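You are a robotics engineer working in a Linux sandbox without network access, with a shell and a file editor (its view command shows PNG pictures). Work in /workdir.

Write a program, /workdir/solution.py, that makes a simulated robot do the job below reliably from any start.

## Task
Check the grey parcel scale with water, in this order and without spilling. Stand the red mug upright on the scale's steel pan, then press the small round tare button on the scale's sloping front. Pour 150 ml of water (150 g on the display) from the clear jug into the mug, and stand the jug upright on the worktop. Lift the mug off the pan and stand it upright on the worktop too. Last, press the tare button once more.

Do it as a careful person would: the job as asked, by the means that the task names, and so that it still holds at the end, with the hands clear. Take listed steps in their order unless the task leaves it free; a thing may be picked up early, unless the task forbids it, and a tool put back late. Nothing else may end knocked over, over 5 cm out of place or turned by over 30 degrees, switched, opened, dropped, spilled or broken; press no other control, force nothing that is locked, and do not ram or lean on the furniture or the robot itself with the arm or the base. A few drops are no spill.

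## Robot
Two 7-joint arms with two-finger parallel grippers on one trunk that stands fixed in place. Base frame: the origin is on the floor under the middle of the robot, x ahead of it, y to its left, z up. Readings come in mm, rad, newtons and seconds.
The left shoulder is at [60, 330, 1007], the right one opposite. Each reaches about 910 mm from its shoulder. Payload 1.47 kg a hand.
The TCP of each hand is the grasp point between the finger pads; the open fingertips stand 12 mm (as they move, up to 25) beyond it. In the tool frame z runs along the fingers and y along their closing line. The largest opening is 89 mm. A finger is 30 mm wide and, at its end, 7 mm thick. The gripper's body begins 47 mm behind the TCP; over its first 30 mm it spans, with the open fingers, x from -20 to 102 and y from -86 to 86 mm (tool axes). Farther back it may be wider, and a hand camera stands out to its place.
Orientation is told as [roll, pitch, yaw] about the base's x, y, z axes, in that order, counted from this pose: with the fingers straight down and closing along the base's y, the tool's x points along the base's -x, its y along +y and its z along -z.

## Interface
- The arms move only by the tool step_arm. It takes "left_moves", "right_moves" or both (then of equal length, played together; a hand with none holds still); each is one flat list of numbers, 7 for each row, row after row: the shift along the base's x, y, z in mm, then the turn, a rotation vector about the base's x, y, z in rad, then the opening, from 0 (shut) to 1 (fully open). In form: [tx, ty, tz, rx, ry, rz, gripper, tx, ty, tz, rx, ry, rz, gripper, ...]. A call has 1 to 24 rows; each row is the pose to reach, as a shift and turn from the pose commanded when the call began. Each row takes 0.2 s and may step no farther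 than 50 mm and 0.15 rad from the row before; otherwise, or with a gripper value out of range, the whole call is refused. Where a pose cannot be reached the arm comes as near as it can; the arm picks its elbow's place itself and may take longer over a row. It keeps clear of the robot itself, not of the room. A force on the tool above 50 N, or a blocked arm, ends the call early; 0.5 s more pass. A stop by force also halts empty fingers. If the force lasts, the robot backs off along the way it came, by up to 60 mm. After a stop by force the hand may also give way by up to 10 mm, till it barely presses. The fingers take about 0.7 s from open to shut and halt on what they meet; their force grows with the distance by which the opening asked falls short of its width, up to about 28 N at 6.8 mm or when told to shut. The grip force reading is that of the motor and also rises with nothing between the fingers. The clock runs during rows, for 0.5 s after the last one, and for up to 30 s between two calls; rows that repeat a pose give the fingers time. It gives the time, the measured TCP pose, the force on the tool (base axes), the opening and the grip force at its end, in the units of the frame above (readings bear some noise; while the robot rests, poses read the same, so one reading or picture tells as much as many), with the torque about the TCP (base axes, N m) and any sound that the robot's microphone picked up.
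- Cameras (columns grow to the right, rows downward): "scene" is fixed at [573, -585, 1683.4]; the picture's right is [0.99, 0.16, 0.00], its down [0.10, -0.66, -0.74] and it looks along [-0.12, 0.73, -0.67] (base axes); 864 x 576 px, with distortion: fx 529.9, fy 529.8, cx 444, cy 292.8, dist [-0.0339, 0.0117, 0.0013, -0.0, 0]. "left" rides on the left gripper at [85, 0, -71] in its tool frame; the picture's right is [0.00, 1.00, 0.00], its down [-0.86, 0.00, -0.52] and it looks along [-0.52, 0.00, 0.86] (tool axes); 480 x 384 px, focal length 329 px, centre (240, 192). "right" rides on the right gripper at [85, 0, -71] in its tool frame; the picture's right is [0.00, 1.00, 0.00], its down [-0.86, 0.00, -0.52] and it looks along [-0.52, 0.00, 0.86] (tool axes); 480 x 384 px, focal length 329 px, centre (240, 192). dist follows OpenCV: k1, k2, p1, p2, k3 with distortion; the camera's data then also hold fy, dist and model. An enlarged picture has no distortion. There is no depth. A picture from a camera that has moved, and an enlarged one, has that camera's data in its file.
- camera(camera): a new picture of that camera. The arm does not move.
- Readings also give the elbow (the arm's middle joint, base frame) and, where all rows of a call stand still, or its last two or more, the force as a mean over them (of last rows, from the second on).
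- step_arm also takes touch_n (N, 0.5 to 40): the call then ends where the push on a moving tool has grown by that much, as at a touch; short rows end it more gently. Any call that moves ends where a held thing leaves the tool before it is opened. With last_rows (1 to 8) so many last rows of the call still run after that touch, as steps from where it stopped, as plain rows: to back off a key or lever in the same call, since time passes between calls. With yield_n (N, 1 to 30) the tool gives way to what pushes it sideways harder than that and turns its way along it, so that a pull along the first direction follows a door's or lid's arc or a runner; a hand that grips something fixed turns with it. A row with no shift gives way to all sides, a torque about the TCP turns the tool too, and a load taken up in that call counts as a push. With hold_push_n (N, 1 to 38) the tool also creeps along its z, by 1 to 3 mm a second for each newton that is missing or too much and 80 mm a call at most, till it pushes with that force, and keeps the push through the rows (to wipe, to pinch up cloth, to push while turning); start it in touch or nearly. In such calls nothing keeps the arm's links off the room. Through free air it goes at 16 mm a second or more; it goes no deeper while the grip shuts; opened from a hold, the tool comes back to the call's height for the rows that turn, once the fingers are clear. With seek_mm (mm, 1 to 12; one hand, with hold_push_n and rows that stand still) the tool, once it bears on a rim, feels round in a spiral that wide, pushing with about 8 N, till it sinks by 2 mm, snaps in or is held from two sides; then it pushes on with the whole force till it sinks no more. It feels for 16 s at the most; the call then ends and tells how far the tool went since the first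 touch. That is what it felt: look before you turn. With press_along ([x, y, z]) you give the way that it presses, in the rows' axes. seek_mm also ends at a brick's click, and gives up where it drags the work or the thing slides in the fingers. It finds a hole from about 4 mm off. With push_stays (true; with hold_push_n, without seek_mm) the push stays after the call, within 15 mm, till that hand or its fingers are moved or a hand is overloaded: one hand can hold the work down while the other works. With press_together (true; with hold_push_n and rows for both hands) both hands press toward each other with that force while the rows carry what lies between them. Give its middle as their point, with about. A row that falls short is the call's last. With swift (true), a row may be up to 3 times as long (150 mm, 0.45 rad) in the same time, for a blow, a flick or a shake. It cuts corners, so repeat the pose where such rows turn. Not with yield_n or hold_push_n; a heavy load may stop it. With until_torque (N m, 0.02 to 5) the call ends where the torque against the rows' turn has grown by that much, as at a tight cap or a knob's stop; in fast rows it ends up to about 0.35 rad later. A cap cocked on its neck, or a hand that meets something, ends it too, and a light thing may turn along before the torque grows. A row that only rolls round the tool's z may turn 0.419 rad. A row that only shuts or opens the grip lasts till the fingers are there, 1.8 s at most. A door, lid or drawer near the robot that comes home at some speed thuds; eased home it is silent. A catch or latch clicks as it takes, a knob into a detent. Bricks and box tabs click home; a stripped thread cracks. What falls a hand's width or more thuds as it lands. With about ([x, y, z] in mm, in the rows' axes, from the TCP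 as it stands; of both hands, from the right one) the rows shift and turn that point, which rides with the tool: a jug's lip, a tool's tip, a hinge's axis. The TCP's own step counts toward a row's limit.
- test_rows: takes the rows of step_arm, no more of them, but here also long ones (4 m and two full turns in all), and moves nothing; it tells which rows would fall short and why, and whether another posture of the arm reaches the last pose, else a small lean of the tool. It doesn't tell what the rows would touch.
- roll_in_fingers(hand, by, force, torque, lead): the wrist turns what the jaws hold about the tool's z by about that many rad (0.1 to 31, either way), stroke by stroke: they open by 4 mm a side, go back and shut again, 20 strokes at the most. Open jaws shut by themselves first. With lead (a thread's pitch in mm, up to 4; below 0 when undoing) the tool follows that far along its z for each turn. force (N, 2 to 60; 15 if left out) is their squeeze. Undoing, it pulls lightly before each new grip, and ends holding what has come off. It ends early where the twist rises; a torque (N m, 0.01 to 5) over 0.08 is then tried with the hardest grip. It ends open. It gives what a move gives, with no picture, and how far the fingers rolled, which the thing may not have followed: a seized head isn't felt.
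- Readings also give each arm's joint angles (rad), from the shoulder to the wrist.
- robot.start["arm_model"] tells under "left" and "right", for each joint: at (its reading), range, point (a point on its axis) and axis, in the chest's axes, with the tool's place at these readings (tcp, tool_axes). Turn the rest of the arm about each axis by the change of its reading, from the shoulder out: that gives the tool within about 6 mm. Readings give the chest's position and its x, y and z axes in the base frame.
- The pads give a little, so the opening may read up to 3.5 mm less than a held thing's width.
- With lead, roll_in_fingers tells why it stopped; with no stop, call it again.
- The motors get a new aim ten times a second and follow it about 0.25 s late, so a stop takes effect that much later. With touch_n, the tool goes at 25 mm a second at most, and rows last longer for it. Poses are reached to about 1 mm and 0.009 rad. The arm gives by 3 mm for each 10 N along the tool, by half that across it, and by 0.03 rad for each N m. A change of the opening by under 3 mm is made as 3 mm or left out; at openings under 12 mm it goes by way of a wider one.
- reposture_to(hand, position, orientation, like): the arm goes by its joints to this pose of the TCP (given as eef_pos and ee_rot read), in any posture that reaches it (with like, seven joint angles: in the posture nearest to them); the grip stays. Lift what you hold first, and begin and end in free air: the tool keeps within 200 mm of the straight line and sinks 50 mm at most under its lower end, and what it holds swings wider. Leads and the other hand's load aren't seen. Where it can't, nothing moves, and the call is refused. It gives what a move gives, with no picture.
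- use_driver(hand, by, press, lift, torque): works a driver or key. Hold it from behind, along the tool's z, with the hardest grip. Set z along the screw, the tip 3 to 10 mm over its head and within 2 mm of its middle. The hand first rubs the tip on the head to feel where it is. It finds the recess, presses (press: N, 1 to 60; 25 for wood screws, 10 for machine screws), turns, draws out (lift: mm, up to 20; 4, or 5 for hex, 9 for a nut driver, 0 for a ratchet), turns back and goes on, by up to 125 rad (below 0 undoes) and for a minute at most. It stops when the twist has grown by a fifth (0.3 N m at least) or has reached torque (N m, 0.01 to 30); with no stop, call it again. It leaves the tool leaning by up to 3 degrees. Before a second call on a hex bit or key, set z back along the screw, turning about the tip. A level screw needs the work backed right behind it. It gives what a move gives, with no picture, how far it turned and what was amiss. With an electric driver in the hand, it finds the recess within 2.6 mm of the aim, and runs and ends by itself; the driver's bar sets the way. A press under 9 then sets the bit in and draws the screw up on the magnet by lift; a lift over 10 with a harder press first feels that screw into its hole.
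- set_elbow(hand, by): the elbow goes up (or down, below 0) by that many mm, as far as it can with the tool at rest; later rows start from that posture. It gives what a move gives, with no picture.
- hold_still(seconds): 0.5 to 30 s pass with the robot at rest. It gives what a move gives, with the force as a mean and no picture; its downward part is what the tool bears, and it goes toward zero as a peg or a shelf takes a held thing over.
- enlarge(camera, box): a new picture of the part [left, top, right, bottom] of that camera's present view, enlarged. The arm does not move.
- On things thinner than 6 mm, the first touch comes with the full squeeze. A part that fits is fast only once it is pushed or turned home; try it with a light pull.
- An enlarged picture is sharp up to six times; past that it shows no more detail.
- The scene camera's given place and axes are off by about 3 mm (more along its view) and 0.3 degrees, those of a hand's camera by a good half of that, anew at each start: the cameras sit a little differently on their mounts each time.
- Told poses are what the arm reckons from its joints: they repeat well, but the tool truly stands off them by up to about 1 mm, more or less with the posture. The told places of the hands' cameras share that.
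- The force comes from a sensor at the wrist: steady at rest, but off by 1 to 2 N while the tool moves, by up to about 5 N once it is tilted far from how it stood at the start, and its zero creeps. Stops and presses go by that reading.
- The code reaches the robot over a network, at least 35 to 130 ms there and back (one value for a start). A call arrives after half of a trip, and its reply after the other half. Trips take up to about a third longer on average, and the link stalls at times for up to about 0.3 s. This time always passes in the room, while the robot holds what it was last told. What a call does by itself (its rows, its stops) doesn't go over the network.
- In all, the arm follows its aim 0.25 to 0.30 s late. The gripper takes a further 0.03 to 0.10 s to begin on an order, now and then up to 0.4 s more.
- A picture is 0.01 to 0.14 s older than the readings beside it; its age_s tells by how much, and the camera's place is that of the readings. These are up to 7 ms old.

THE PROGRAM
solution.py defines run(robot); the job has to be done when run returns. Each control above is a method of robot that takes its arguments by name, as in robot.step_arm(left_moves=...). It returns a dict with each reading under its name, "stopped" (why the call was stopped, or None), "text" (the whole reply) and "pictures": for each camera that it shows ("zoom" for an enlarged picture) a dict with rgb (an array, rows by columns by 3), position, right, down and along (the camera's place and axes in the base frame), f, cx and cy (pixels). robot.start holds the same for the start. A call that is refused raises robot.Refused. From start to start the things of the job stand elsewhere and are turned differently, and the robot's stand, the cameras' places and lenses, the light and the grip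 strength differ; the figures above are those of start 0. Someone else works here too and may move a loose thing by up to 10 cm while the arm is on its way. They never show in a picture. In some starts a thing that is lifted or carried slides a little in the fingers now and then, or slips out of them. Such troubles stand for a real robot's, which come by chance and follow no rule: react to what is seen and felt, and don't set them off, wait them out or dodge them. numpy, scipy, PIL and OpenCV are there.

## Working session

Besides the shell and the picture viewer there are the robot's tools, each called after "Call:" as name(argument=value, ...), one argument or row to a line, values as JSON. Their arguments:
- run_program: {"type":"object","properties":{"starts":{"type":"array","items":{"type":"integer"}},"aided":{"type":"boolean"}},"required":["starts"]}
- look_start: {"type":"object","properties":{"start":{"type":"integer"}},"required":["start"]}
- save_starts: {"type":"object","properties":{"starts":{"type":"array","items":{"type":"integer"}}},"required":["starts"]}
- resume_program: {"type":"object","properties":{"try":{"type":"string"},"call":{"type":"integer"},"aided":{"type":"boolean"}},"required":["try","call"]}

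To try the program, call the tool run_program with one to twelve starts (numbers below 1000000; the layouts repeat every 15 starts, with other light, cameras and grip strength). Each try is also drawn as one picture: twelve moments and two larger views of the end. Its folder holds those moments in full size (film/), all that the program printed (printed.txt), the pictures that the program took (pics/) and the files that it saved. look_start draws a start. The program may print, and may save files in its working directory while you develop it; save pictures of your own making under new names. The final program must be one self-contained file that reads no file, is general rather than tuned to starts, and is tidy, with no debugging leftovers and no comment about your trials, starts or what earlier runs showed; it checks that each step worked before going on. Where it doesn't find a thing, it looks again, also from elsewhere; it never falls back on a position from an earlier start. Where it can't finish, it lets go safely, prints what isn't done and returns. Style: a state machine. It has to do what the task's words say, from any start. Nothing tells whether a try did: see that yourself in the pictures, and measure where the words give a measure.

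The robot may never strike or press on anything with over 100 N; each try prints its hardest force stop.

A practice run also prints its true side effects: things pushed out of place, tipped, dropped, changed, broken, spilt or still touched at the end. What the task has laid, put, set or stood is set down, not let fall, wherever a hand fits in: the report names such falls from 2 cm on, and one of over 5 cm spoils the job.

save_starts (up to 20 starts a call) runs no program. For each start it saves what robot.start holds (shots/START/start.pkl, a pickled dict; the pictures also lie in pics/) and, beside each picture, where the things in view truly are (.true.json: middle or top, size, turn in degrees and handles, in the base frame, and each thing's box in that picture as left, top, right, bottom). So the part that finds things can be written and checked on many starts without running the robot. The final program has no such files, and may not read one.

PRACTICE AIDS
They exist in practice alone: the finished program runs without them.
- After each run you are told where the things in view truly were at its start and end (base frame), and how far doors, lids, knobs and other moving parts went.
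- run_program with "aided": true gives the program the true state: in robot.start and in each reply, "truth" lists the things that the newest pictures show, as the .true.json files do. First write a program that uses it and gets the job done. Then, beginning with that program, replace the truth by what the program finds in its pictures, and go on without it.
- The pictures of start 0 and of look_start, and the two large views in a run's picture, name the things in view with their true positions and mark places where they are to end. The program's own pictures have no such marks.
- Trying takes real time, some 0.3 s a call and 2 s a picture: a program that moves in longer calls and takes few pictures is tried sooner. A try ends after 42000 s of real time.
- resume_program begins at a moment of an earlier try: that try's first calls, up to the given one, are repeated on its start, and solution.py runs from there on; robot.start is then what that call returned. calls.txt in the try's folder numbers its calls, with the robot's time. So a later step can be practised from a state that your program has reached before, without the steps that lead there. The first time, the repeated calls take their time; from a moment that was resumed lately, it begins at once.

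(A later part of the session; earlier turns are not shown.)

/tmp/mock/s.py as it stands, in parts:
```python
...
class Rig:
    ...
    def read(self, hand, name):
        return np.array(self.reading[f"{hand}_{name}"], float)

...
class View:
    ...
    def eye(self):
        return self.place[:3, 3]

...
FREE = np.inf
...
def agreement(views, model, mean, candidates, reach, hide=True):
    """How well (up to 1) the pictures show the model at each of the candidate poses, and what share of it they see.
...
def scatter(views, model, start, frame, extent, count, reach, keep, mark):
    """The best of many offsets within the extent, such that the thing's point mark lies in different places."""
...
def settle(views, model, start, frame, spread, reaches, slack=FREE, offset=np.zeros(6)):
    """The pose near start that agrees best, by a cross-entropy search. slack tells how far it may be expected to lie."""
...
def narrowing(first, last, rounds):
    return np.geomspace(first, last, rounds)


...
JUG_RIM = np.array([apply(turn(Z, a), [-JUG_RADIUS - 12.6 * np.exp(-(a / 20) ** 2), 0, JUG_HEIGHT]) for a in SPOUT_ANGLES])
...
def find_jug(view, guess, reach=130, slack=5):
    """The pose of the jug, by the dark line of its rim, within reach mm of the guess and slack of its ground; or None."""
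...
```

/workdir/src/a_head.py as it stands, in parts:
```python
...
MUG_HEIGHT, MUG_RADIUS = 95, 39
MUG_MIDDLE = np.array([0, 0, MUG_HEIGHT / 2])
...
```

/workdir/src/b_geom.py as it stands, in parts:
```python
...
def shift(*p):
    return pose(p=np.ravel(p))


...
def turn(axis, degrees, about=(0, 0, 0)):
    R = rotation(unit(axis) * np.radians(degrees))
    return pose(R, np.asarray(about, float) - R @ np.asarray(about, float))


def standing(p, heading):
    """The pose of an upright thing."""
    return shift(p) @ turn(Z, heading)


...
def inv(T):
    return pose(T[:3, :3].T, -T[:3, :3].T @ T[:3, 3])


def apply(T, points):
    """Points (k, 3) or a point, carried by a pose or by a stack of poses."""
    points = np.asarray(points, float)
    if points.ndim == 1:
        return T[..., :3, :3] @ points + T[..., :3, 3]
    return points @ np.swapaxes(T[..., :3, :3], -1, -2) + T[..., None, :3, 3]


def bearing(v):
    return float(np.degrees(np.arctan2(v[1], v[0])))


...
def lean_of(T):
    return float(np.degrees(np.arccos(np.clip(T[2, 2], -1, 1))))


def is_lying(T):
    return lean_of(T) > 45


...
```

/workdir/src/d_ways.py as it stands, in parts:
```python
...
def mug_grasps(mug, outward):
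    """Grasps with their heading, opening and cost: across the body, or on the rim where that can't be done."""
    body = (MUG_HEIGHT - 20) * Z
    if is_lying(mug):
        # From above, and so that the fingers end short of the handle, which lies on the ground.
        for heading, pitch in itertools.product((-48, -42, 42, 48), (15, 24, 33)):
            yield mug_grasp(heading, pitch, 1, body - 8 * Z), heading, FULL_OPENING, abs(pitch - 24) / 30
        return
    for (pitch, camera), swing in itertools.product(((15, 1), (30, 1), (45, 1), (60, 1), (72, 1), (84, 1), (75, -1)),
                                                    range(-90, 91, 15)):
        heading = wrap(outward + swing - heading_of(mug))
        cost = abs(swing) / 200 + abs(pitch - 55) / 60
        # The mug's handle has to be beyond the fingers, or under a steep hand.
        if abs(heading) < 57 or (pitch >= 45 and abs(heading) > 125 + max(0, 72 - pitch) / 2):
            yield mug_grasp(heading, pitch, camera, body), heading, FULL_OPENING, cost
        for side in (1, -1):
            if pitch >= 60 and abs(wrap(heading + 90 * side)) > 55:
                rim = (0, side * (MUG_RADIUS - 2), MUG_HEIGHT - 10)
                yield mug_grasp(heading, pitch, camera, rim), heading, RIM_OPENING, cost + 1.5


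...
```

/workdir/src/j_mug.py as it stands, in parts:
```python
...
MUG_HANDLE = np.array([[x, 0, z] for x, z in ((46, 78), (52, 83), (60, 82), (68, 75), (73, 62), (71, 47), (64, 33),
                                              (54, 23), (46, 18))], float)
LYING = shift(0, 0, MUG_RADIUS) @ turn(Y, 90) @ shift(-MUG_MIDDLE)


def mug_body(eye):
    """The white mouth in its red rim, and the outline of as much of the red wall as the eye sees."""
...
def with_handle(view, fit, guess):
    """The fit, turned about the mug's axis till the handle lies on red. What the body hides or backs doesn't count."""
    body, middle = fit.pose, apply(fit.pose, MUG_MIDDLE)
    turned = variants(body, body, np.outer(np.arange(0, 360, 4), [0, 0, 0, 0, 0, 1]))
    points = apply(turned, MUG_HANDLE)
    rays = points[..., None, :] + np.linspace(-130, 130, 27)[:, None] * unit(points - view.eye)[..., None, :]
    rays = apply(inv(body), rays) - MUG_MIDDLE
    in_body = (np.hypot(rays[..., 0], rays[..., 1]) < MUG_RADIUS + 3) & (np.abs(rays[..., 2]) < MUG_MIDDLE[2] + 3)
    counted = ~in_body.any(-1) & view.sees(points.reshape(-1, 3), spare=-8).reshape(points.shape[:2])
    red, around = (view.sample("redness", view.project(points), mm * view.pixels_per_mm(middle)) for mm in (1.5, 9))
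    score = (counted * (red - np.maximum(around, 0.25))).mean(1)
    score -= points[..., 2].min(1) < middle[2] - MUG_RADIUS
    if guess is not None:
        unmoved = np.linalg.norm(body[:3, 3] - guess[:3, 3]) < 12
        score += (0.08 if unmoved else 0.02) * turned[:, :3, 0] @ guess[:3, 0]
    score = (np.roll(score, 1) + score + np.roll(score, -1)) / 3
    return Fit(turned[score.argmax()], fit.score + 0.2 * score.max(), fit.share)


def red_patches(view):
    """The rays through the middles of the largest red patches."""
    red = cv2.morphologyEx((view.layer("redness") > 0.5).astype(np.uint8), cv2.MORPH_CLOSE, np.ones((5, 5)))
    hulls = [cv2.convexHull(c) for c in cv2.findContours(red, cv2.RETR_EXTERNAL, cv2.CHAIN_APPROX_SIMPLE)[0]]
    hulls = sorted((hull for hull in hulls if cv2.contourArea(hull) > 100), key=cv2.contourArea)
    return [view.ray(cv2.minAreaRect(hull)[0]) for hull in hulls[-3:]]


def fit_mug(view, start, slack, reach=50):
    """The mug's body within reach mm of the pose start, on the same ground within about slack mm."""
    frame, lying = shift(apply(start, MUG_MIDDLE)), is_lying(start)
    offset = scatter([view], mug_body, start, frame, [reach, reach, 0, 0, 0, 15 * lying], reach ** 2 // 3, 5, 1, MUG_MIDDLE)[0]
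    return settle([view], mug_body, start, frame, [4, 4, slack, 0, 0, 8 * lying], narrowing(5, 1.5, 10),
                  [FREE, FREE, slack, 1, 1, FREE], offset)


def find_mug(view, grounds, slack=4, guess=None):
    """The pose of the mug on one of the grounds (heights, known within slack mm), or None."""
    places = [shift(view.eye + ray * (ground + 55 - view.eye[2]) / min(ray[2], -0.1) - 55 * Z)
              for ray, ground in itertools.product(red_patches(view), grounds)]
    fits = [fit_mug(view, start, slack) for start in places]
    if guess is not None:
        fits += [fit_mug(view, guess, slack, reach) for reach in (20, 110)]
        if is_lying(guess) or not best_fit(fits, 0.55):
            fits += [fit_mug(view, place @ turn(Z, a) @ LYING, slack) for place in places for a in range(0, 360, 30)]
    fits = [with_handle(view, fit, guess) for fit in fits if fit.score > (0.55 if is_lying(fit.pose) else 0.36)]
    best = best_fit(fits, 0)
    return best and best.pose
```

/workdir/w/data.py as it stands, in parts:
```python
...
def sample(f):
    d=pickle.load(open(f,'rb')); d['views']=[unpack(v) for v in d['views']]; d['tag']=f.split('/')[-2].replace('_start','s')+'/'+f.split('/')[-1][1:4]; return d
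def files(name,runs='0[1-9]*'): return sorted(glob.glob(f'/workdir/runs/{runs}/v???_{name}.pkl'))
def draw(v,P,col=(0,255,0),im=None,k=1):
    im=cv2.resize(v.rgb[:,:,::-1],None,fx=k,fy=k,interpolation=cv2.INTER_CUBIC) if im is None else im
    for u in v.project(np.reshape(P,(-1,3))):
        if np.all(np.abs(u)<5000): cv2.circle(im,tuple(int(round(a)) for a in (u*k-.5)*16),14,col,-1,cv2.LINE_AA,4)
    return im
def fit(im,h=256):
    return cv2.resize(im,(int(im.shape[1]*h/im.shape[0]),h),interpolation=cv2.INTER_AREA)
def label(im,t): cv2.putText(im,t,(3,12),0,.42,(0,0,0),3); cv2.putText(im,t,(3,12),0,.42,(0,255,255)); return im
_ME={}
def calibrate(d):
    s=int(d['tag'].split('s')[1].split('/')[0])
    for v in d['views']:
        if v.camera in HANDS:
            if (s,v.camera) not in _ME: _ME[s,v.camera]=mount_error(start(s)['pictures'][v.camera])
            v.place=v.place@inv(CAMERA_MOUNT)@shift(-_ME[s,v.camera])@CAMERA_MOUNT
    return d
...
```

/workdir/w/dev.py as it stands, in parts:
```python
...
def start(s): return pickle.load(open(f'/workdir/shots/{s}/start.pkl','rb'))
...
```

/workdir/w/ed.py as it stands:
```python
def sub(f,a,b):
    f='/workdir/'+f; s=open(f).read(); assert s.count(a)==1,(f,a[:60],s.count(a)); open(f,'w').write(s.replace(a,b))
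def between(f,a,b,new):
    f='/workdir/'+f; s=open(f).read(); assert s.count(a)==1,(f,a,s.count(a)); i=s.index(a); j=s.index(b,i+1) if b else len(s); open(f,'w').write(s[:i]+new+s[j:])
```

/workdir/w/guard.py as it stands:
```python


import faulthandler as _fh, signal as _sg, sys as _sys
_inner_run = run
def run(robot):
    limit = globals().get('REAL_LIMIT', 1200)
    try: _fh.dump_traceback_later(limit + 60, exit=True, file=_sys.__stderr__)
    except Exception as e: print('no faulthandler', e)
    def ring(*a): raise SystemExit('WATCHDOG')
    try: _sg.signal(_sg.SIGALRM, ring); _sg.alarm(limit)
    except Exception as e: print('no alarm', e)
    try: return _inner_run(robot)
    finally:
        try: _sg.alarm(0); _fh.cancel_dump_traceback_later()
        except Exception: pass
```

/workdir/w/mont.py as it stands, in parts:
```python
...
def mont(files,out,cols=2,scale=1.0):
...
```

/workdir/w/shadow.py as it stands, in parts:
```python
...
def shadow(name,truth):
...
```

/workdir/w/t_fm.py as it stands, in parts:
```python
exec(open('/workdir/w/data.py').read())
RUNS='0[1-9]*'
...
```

View /workdir/w/a.png

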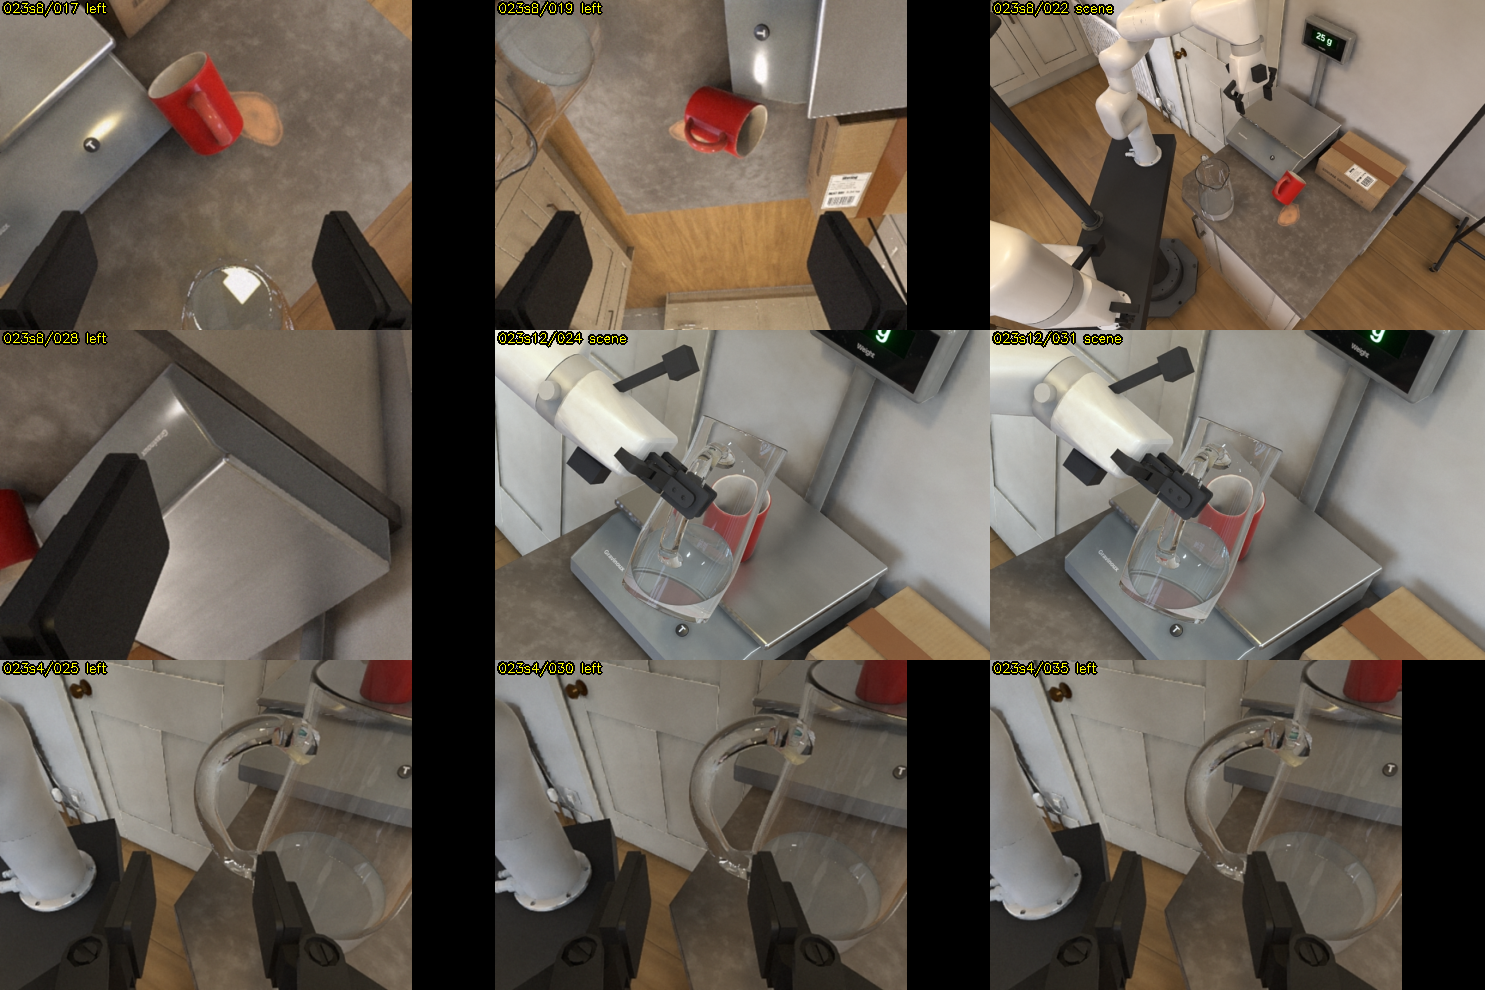

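```bash
cd /workdir && python3 - <<'E'
import sys,re; sys.path.insert(0,'/workdir/w')
from ed import *
sub('src/b_geom.py','''def is_lying(T):
    return lean_of(T) > 45
''','''def has_fallen(T):
    return lean_of(T) > 10
''')
for f in ['src/d_ways.py','src/j_mug.py','src/m_job.py','w/shadow.py','w/t_fm.py']:
    s=open(f).read(); open(f,'w').write(s.replace('is_lying','has_fallen'))
f='src/j_mug.py'
sub(f,'LYING = shift(0, 0, MUG_RADIUS) @ turn(Y, 90) @ shift(-MUG_MIDDLE)\n','''

def middle_height(tilt):
    """How high the middle of a tilted mug is over the ground."""
    return MUG_MIDDLE[2] * abs(np.cos(np.radians(tilt))) + MUG_RADIUS * np.sin(np.radians(tilt))
''')
sub(f,'middle[2] - MUG_RADIUS\n','middle[2] - middle_height(lean_of(body))\n')
between(f,'def fit_mug(',None,'''def fit_mug(view, start, slack, reach=50):
    """The mug's body within reach mm of the pose start and about slack mm of its height.

    A fallen mug may point elsewhere than the start does, and one that leans on something may have any tilt.
    """
    fallen, leaning = has_fallen(start), has_fallen(start) and abs(lean_of(start) - 90) > 5
    frame, slack = standing(apply(start, MUG_MIDDLE), bearing(start[:3, 2])), slack + 6 * leaning
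    extent = [reach, reach, 0, 0, 15 * leaning, 15 * fallen]
    offset = scatter([view], mug_body, start, frame, extent, reach ** 2 // 3, 5, 1, MUG_MIDDLE)[0]
    return settle([view], mug_body, start, frame, [4, 4, slack, 0, 8 * leaning, 8 * fallen], narrowing(5, 1.5, 10),
                  [FREE, FREE, slack, 1, FREE, FREE], offset)


def find_mug(view, grounds, slack=4, guess=None):
    """The pose of the mug on one of the grounds (heights, known within slack mm), or None.

    With a guess at its pose, it is also looked for lying and leaning.
    """
    def starts(tilt, azimuths):
        for ray, ground, azimuth in itertools.product(red_patches(view), grounds, azimuths):
            middle = view.eye + ray * (ground + middle_height(tilt) + 5 - view.eye[2]) / min(ray[2], -0.1) - 5 * Z
            yield standing(middle, azimuth) @ turn(Y, tilt) @ shift(-MUG_MIDDLE)

    fits = [fit_mug(view, start, slack) for start in starts(0, [0])]
    if guess is not None:
        fits += [fit_mug(view, guess, slack, reach) for reach in (20, 110)]
        for tilt in (90, 50):
            if not best_fit(fits, 0.7 if has_fallen(guess) else 0.55):
                fits += [fit_mug(view, start, slack) for start in starts(tilt, range(0, 360, 30))]
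    fits = [fit for fit in fits if fit.score > 0.36 and not has_fallen(fit.pose)
            or fit.score > 0.55 and fit.share > 0.6 and lean_of(fit.pose) > 25]
    best = best_fit([with_handle(view, fit, guess) for fit in fits], 0)
    return best and best.pose


''')
sub('w/data.py',"def calibrate(d):\n","def calibrate(d):\n    if d.get('corrected'): return d\n")
E
cat > w/t_fm2.py <<'E'
exec(open('/workdir/w/data.py').read())
_bf=best_fit; LAST=[None]
def best_fit(*a,**k): LAST[0]=_bf(*a,**k); return LAST[0]
ims=[]
for f in files('find_mug',sys.argv[1] if len(sys.argv)>1 else '0[1-9]*'):
    d=calibrate(sample(f)); v=d['views'][0]; fr=d['fresh'].get('mug')
    if fr is None or fr['tilt']<6: continue
    if d['tag'].startswith('019') and int(d['tag'][-3:])>14: continue
    g=standing(np.array([*fr['centre'][:2],910])+[30,20,0],0)
    t=time.time(); r=find_mug(v,(910,1015),4,g); t=time.time()-t; F=LAST[0]
    if r is None: print(d['tag'],v.camera,'None %.1fs'%t); ims.append(label(fit(v.rgb[:,:,::-1].copy(),300),d['tag'])); continue
    print(d['tag'],v.camera,'tilt %.0f/%.0f'%(lean_of(r),fr['tilt']),apply(r,[19,0,47.5])-fr['centre'],apply(r,[73,0,55])-fr['handles'][0],'%.2f %.2f %.1fs'%(F.score,F.share,t))
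    ims.append(label(fit(draw(v,apply(r,np.vstack([MUG_HANDLE]+[c.points for c in mug_body(apply(inv(r),v.eye))]))),300),d['tag']))
mont(ims[:16],'w/a.png',4)
E
timeout 500 python3 w/t_fm2.py
cat > w/t_x.py <<'E'
exec(open('/workdir/w/data.py').read())
ims=[]
for k in (38,39,40,44,46,47):
    d=sample(glob.glob(f'runs/023_start4/v{k:03d}_*')[0]); v=d['views'][0]; T=d['truth']
    print(k,d['args'][0][:3,3],d['args'][1:],T[:3,3],agreement([v],jug_rim,T,T[None],2.5),agreement([v],jug_spout,T,T[None],2.5), find_jug(v,T) is not None)
    ims.append(label(draw(v,apply(T,JUG_RIM[::3])),str(k)))
mont(ims,'w/b.png',3)
E
python3 w/t_x.py
```

```text
019s11/012 left tilt 90/89 [-2.7 -5.7 -4.7] [-1.8 -5.2 -4.4] 0.58 0.81 0.9s
019s11/013 left tilt 90/89 [ 0.6 -2.3  0.8] [ 1.1 -2.   1.1] 0.85 1.00 0.8s
019s11/014 left tilt 90/89 [ 0.1 -2.4  0.4] [ 0.3 -2.2  0.8] 0.87 1.00 0.8s
023s8/017 left tilt 49/49 [ 26.5   0.9 -24. ] [101.2   3.8 -92.3] 0.69 1.00 1.7s
023s8/018 left tilt 48/49 [ 26.4   0.7 -23.1] [101.4   4.5 -91.1] 0.70 1.00 1.7s
023s8/019 left None 1.7s
023s8/020 left None 1.7s
023s8/021 scene tilt 48/49 [ 20.9   5.7 -19.3] [ 85.2  36.8 -99.6] 0.75 1.00 1.9s
023s8/022 scene tilt 90/49 [ 21.9   8.5 -15.3] [ 77.8   8.5 -17.6] 0.63 1.00 1.2s
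023s8/023 right tilt 45/49 [  3.   18.  -11.6] [  8.9  81.3 -63.3] 0.71 1.00 1.6s
023s8/024 left None 0.9s
023s8/025 scene tilt 49/49 [ 20.7   6.3 -20.4] [  84.6   37.6 -101. ] 0.73 1.00 1.9s
023s8/026 scene tilt 90/49 [ 21.8   8.3 -15.2] [ 77.7   8.3 -17.5] 0.63 1.00 1.1s
023s8/027 right tilt 45/49 [  3.7  17.9 -11.7] [ 11.3  81.8 -64.6] 0.69 1.00 1.7s
023s8/028 left None 0.9s
023s8/029 scene tilt 48/49 [ 20.8   6.1 -19.9] [  84.8   37.5 -100.4] 0.75 1.00 2.0s
023s8/030 left None 0.9s
38 [290.1  35.5 904. ] (130,) [370.1  95.4 910. ] (array([0.4]), np.float64(0.9999999800000005)) (array([0.5]), np.float64(0.9999999333333378)) True
39 [290.1  35.5 904. ] (130,) [370.1  95.4 910. ] (array([0.1]), np.float64(0.9999999800000005)) (array([0.]), np.float64(0.9999999333333378)) True
40 [290.1  35.5 904. ] (130,) [370.1  95.4 910. ] (array([0.5]), np.float64(0.9999999800000005)) (array([0.4]), np.float64(0.9999999333333378)) True
44 [290.1  35.5 904. ] (420,) [370.1  95.4 910. ] (array([0.3]), np.float64(0.9999999800000005)) (array([0.4]), np.float64(0.9999999333333378)) True
46 [290.1  35.5 904. ] (420,) [370.1  95.4 910. ] (array([0.4]), np.float64(0.9999999800000005)) (array([0.5]), np.float64(0.9999999333333378)) True
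47 [290.1  35.5 904. ] (420,) [370.1  95.4 910. ] (array([0.3]), np.float64(0.9999999800000005)) (array([0.4]), np.float64(0.9999999333333378)) True
```

View /workdir/w/a.png

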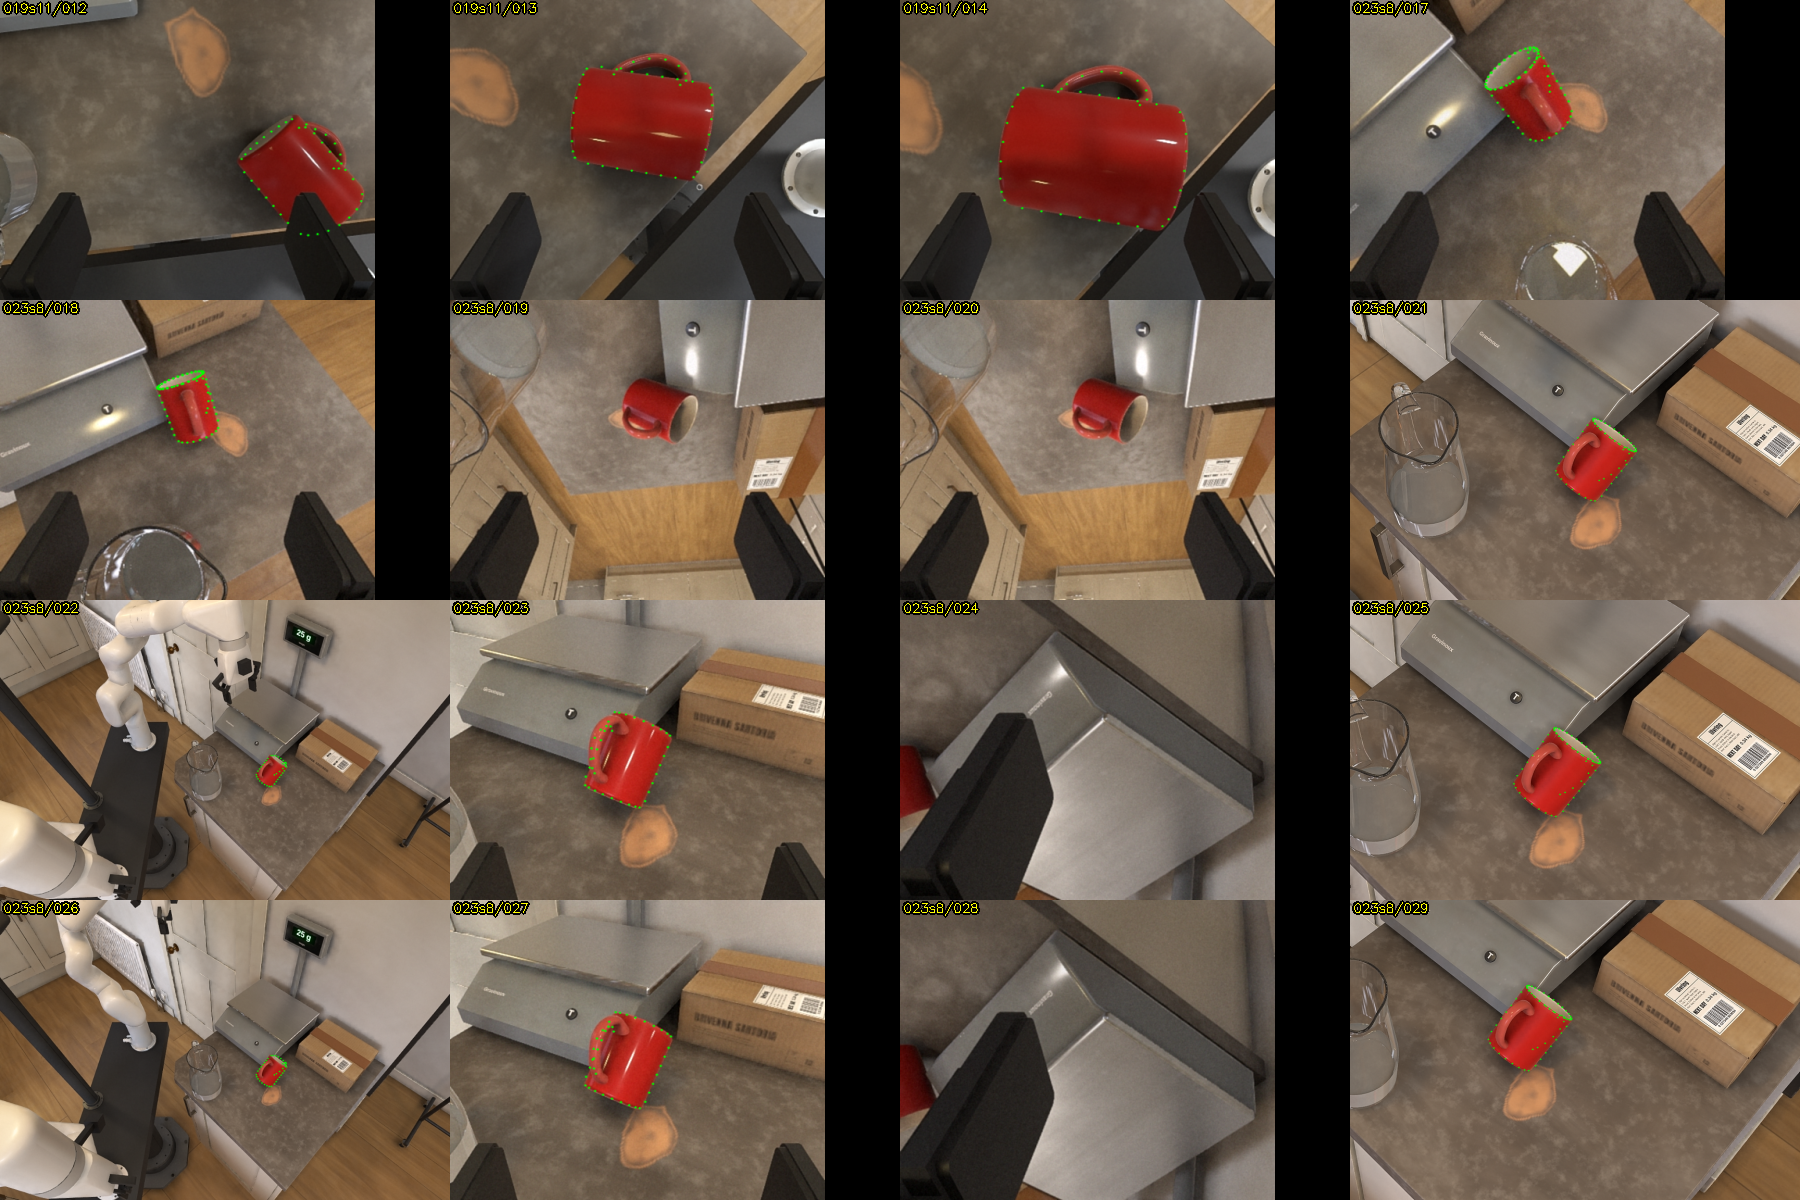

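View /workdir/w/b.png

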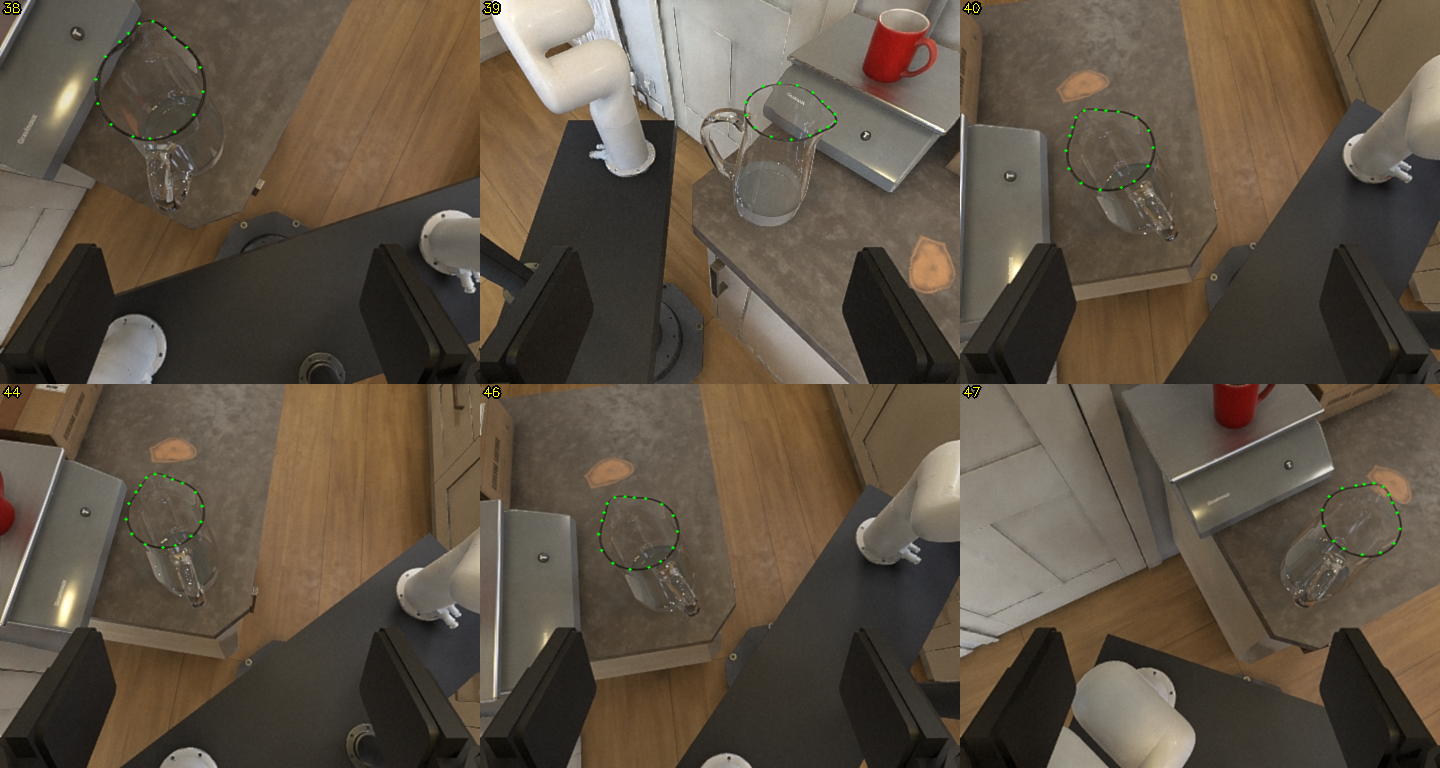

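```bash
cd /workdir && ls && wc -l src/*.py && ls w && cat w/build.sh w/cfg.py
```

```text
__pycache__
pics
runs
shots
solution.py
src
src_old
start0
w
   39 src/a_head.py
  101 src/b_geom.py
  295 src/c_arm.py
  216 src/d_ways.py
  133 src/e_rig.py
   76 src/f_view.py
   56 src/g_display.py
   88 src/h_fit.py
   50 src/i_jug.py
   94 src/j_mug.py
   60 src/j_scale.py
   70 src/k_eyes.py
  613 src/m_job.py
 1891 total
a.png
b.png
build.sh
cfg.py
data.py
dev.py
e2.py
e3.py
e4.py
e5.py
e6.py
e7.py
ed.py
explore.py
explore2.py
glyphs.txt
guard.py
lib0.py
lib1.py
mock.py
mockall.sh
mont.py
resume_head.py
shadow.py
show.py
t_balls.py
t_fb.py
t_fh.py
t_fj.py
t_fj2.py
t_fm.py
t_fm2.py
t_fs.py
t_hang.py
t_jug.py
t_mug.py
t_ocr.py
t_ocr2.py
t_plan.py
t_press.py
t_relay.py
t_x.py
tools.py
vs.py
#!/bin/bash
# development build: sources + extras + real-time watchdog
cd /workdir; cat src/[a-z]_*.py "$@" w/guard.py > solution.py; python3 -m py_compile solution.py && wc -l solution.py
grep -n "^\s*while " solution.py && echo "!!! WHILE LOOP !!!"
exit 0

REAL_LIMIT=1500; DRY=True; WATCH_POUR=True
USE_TRUTH=set()
```

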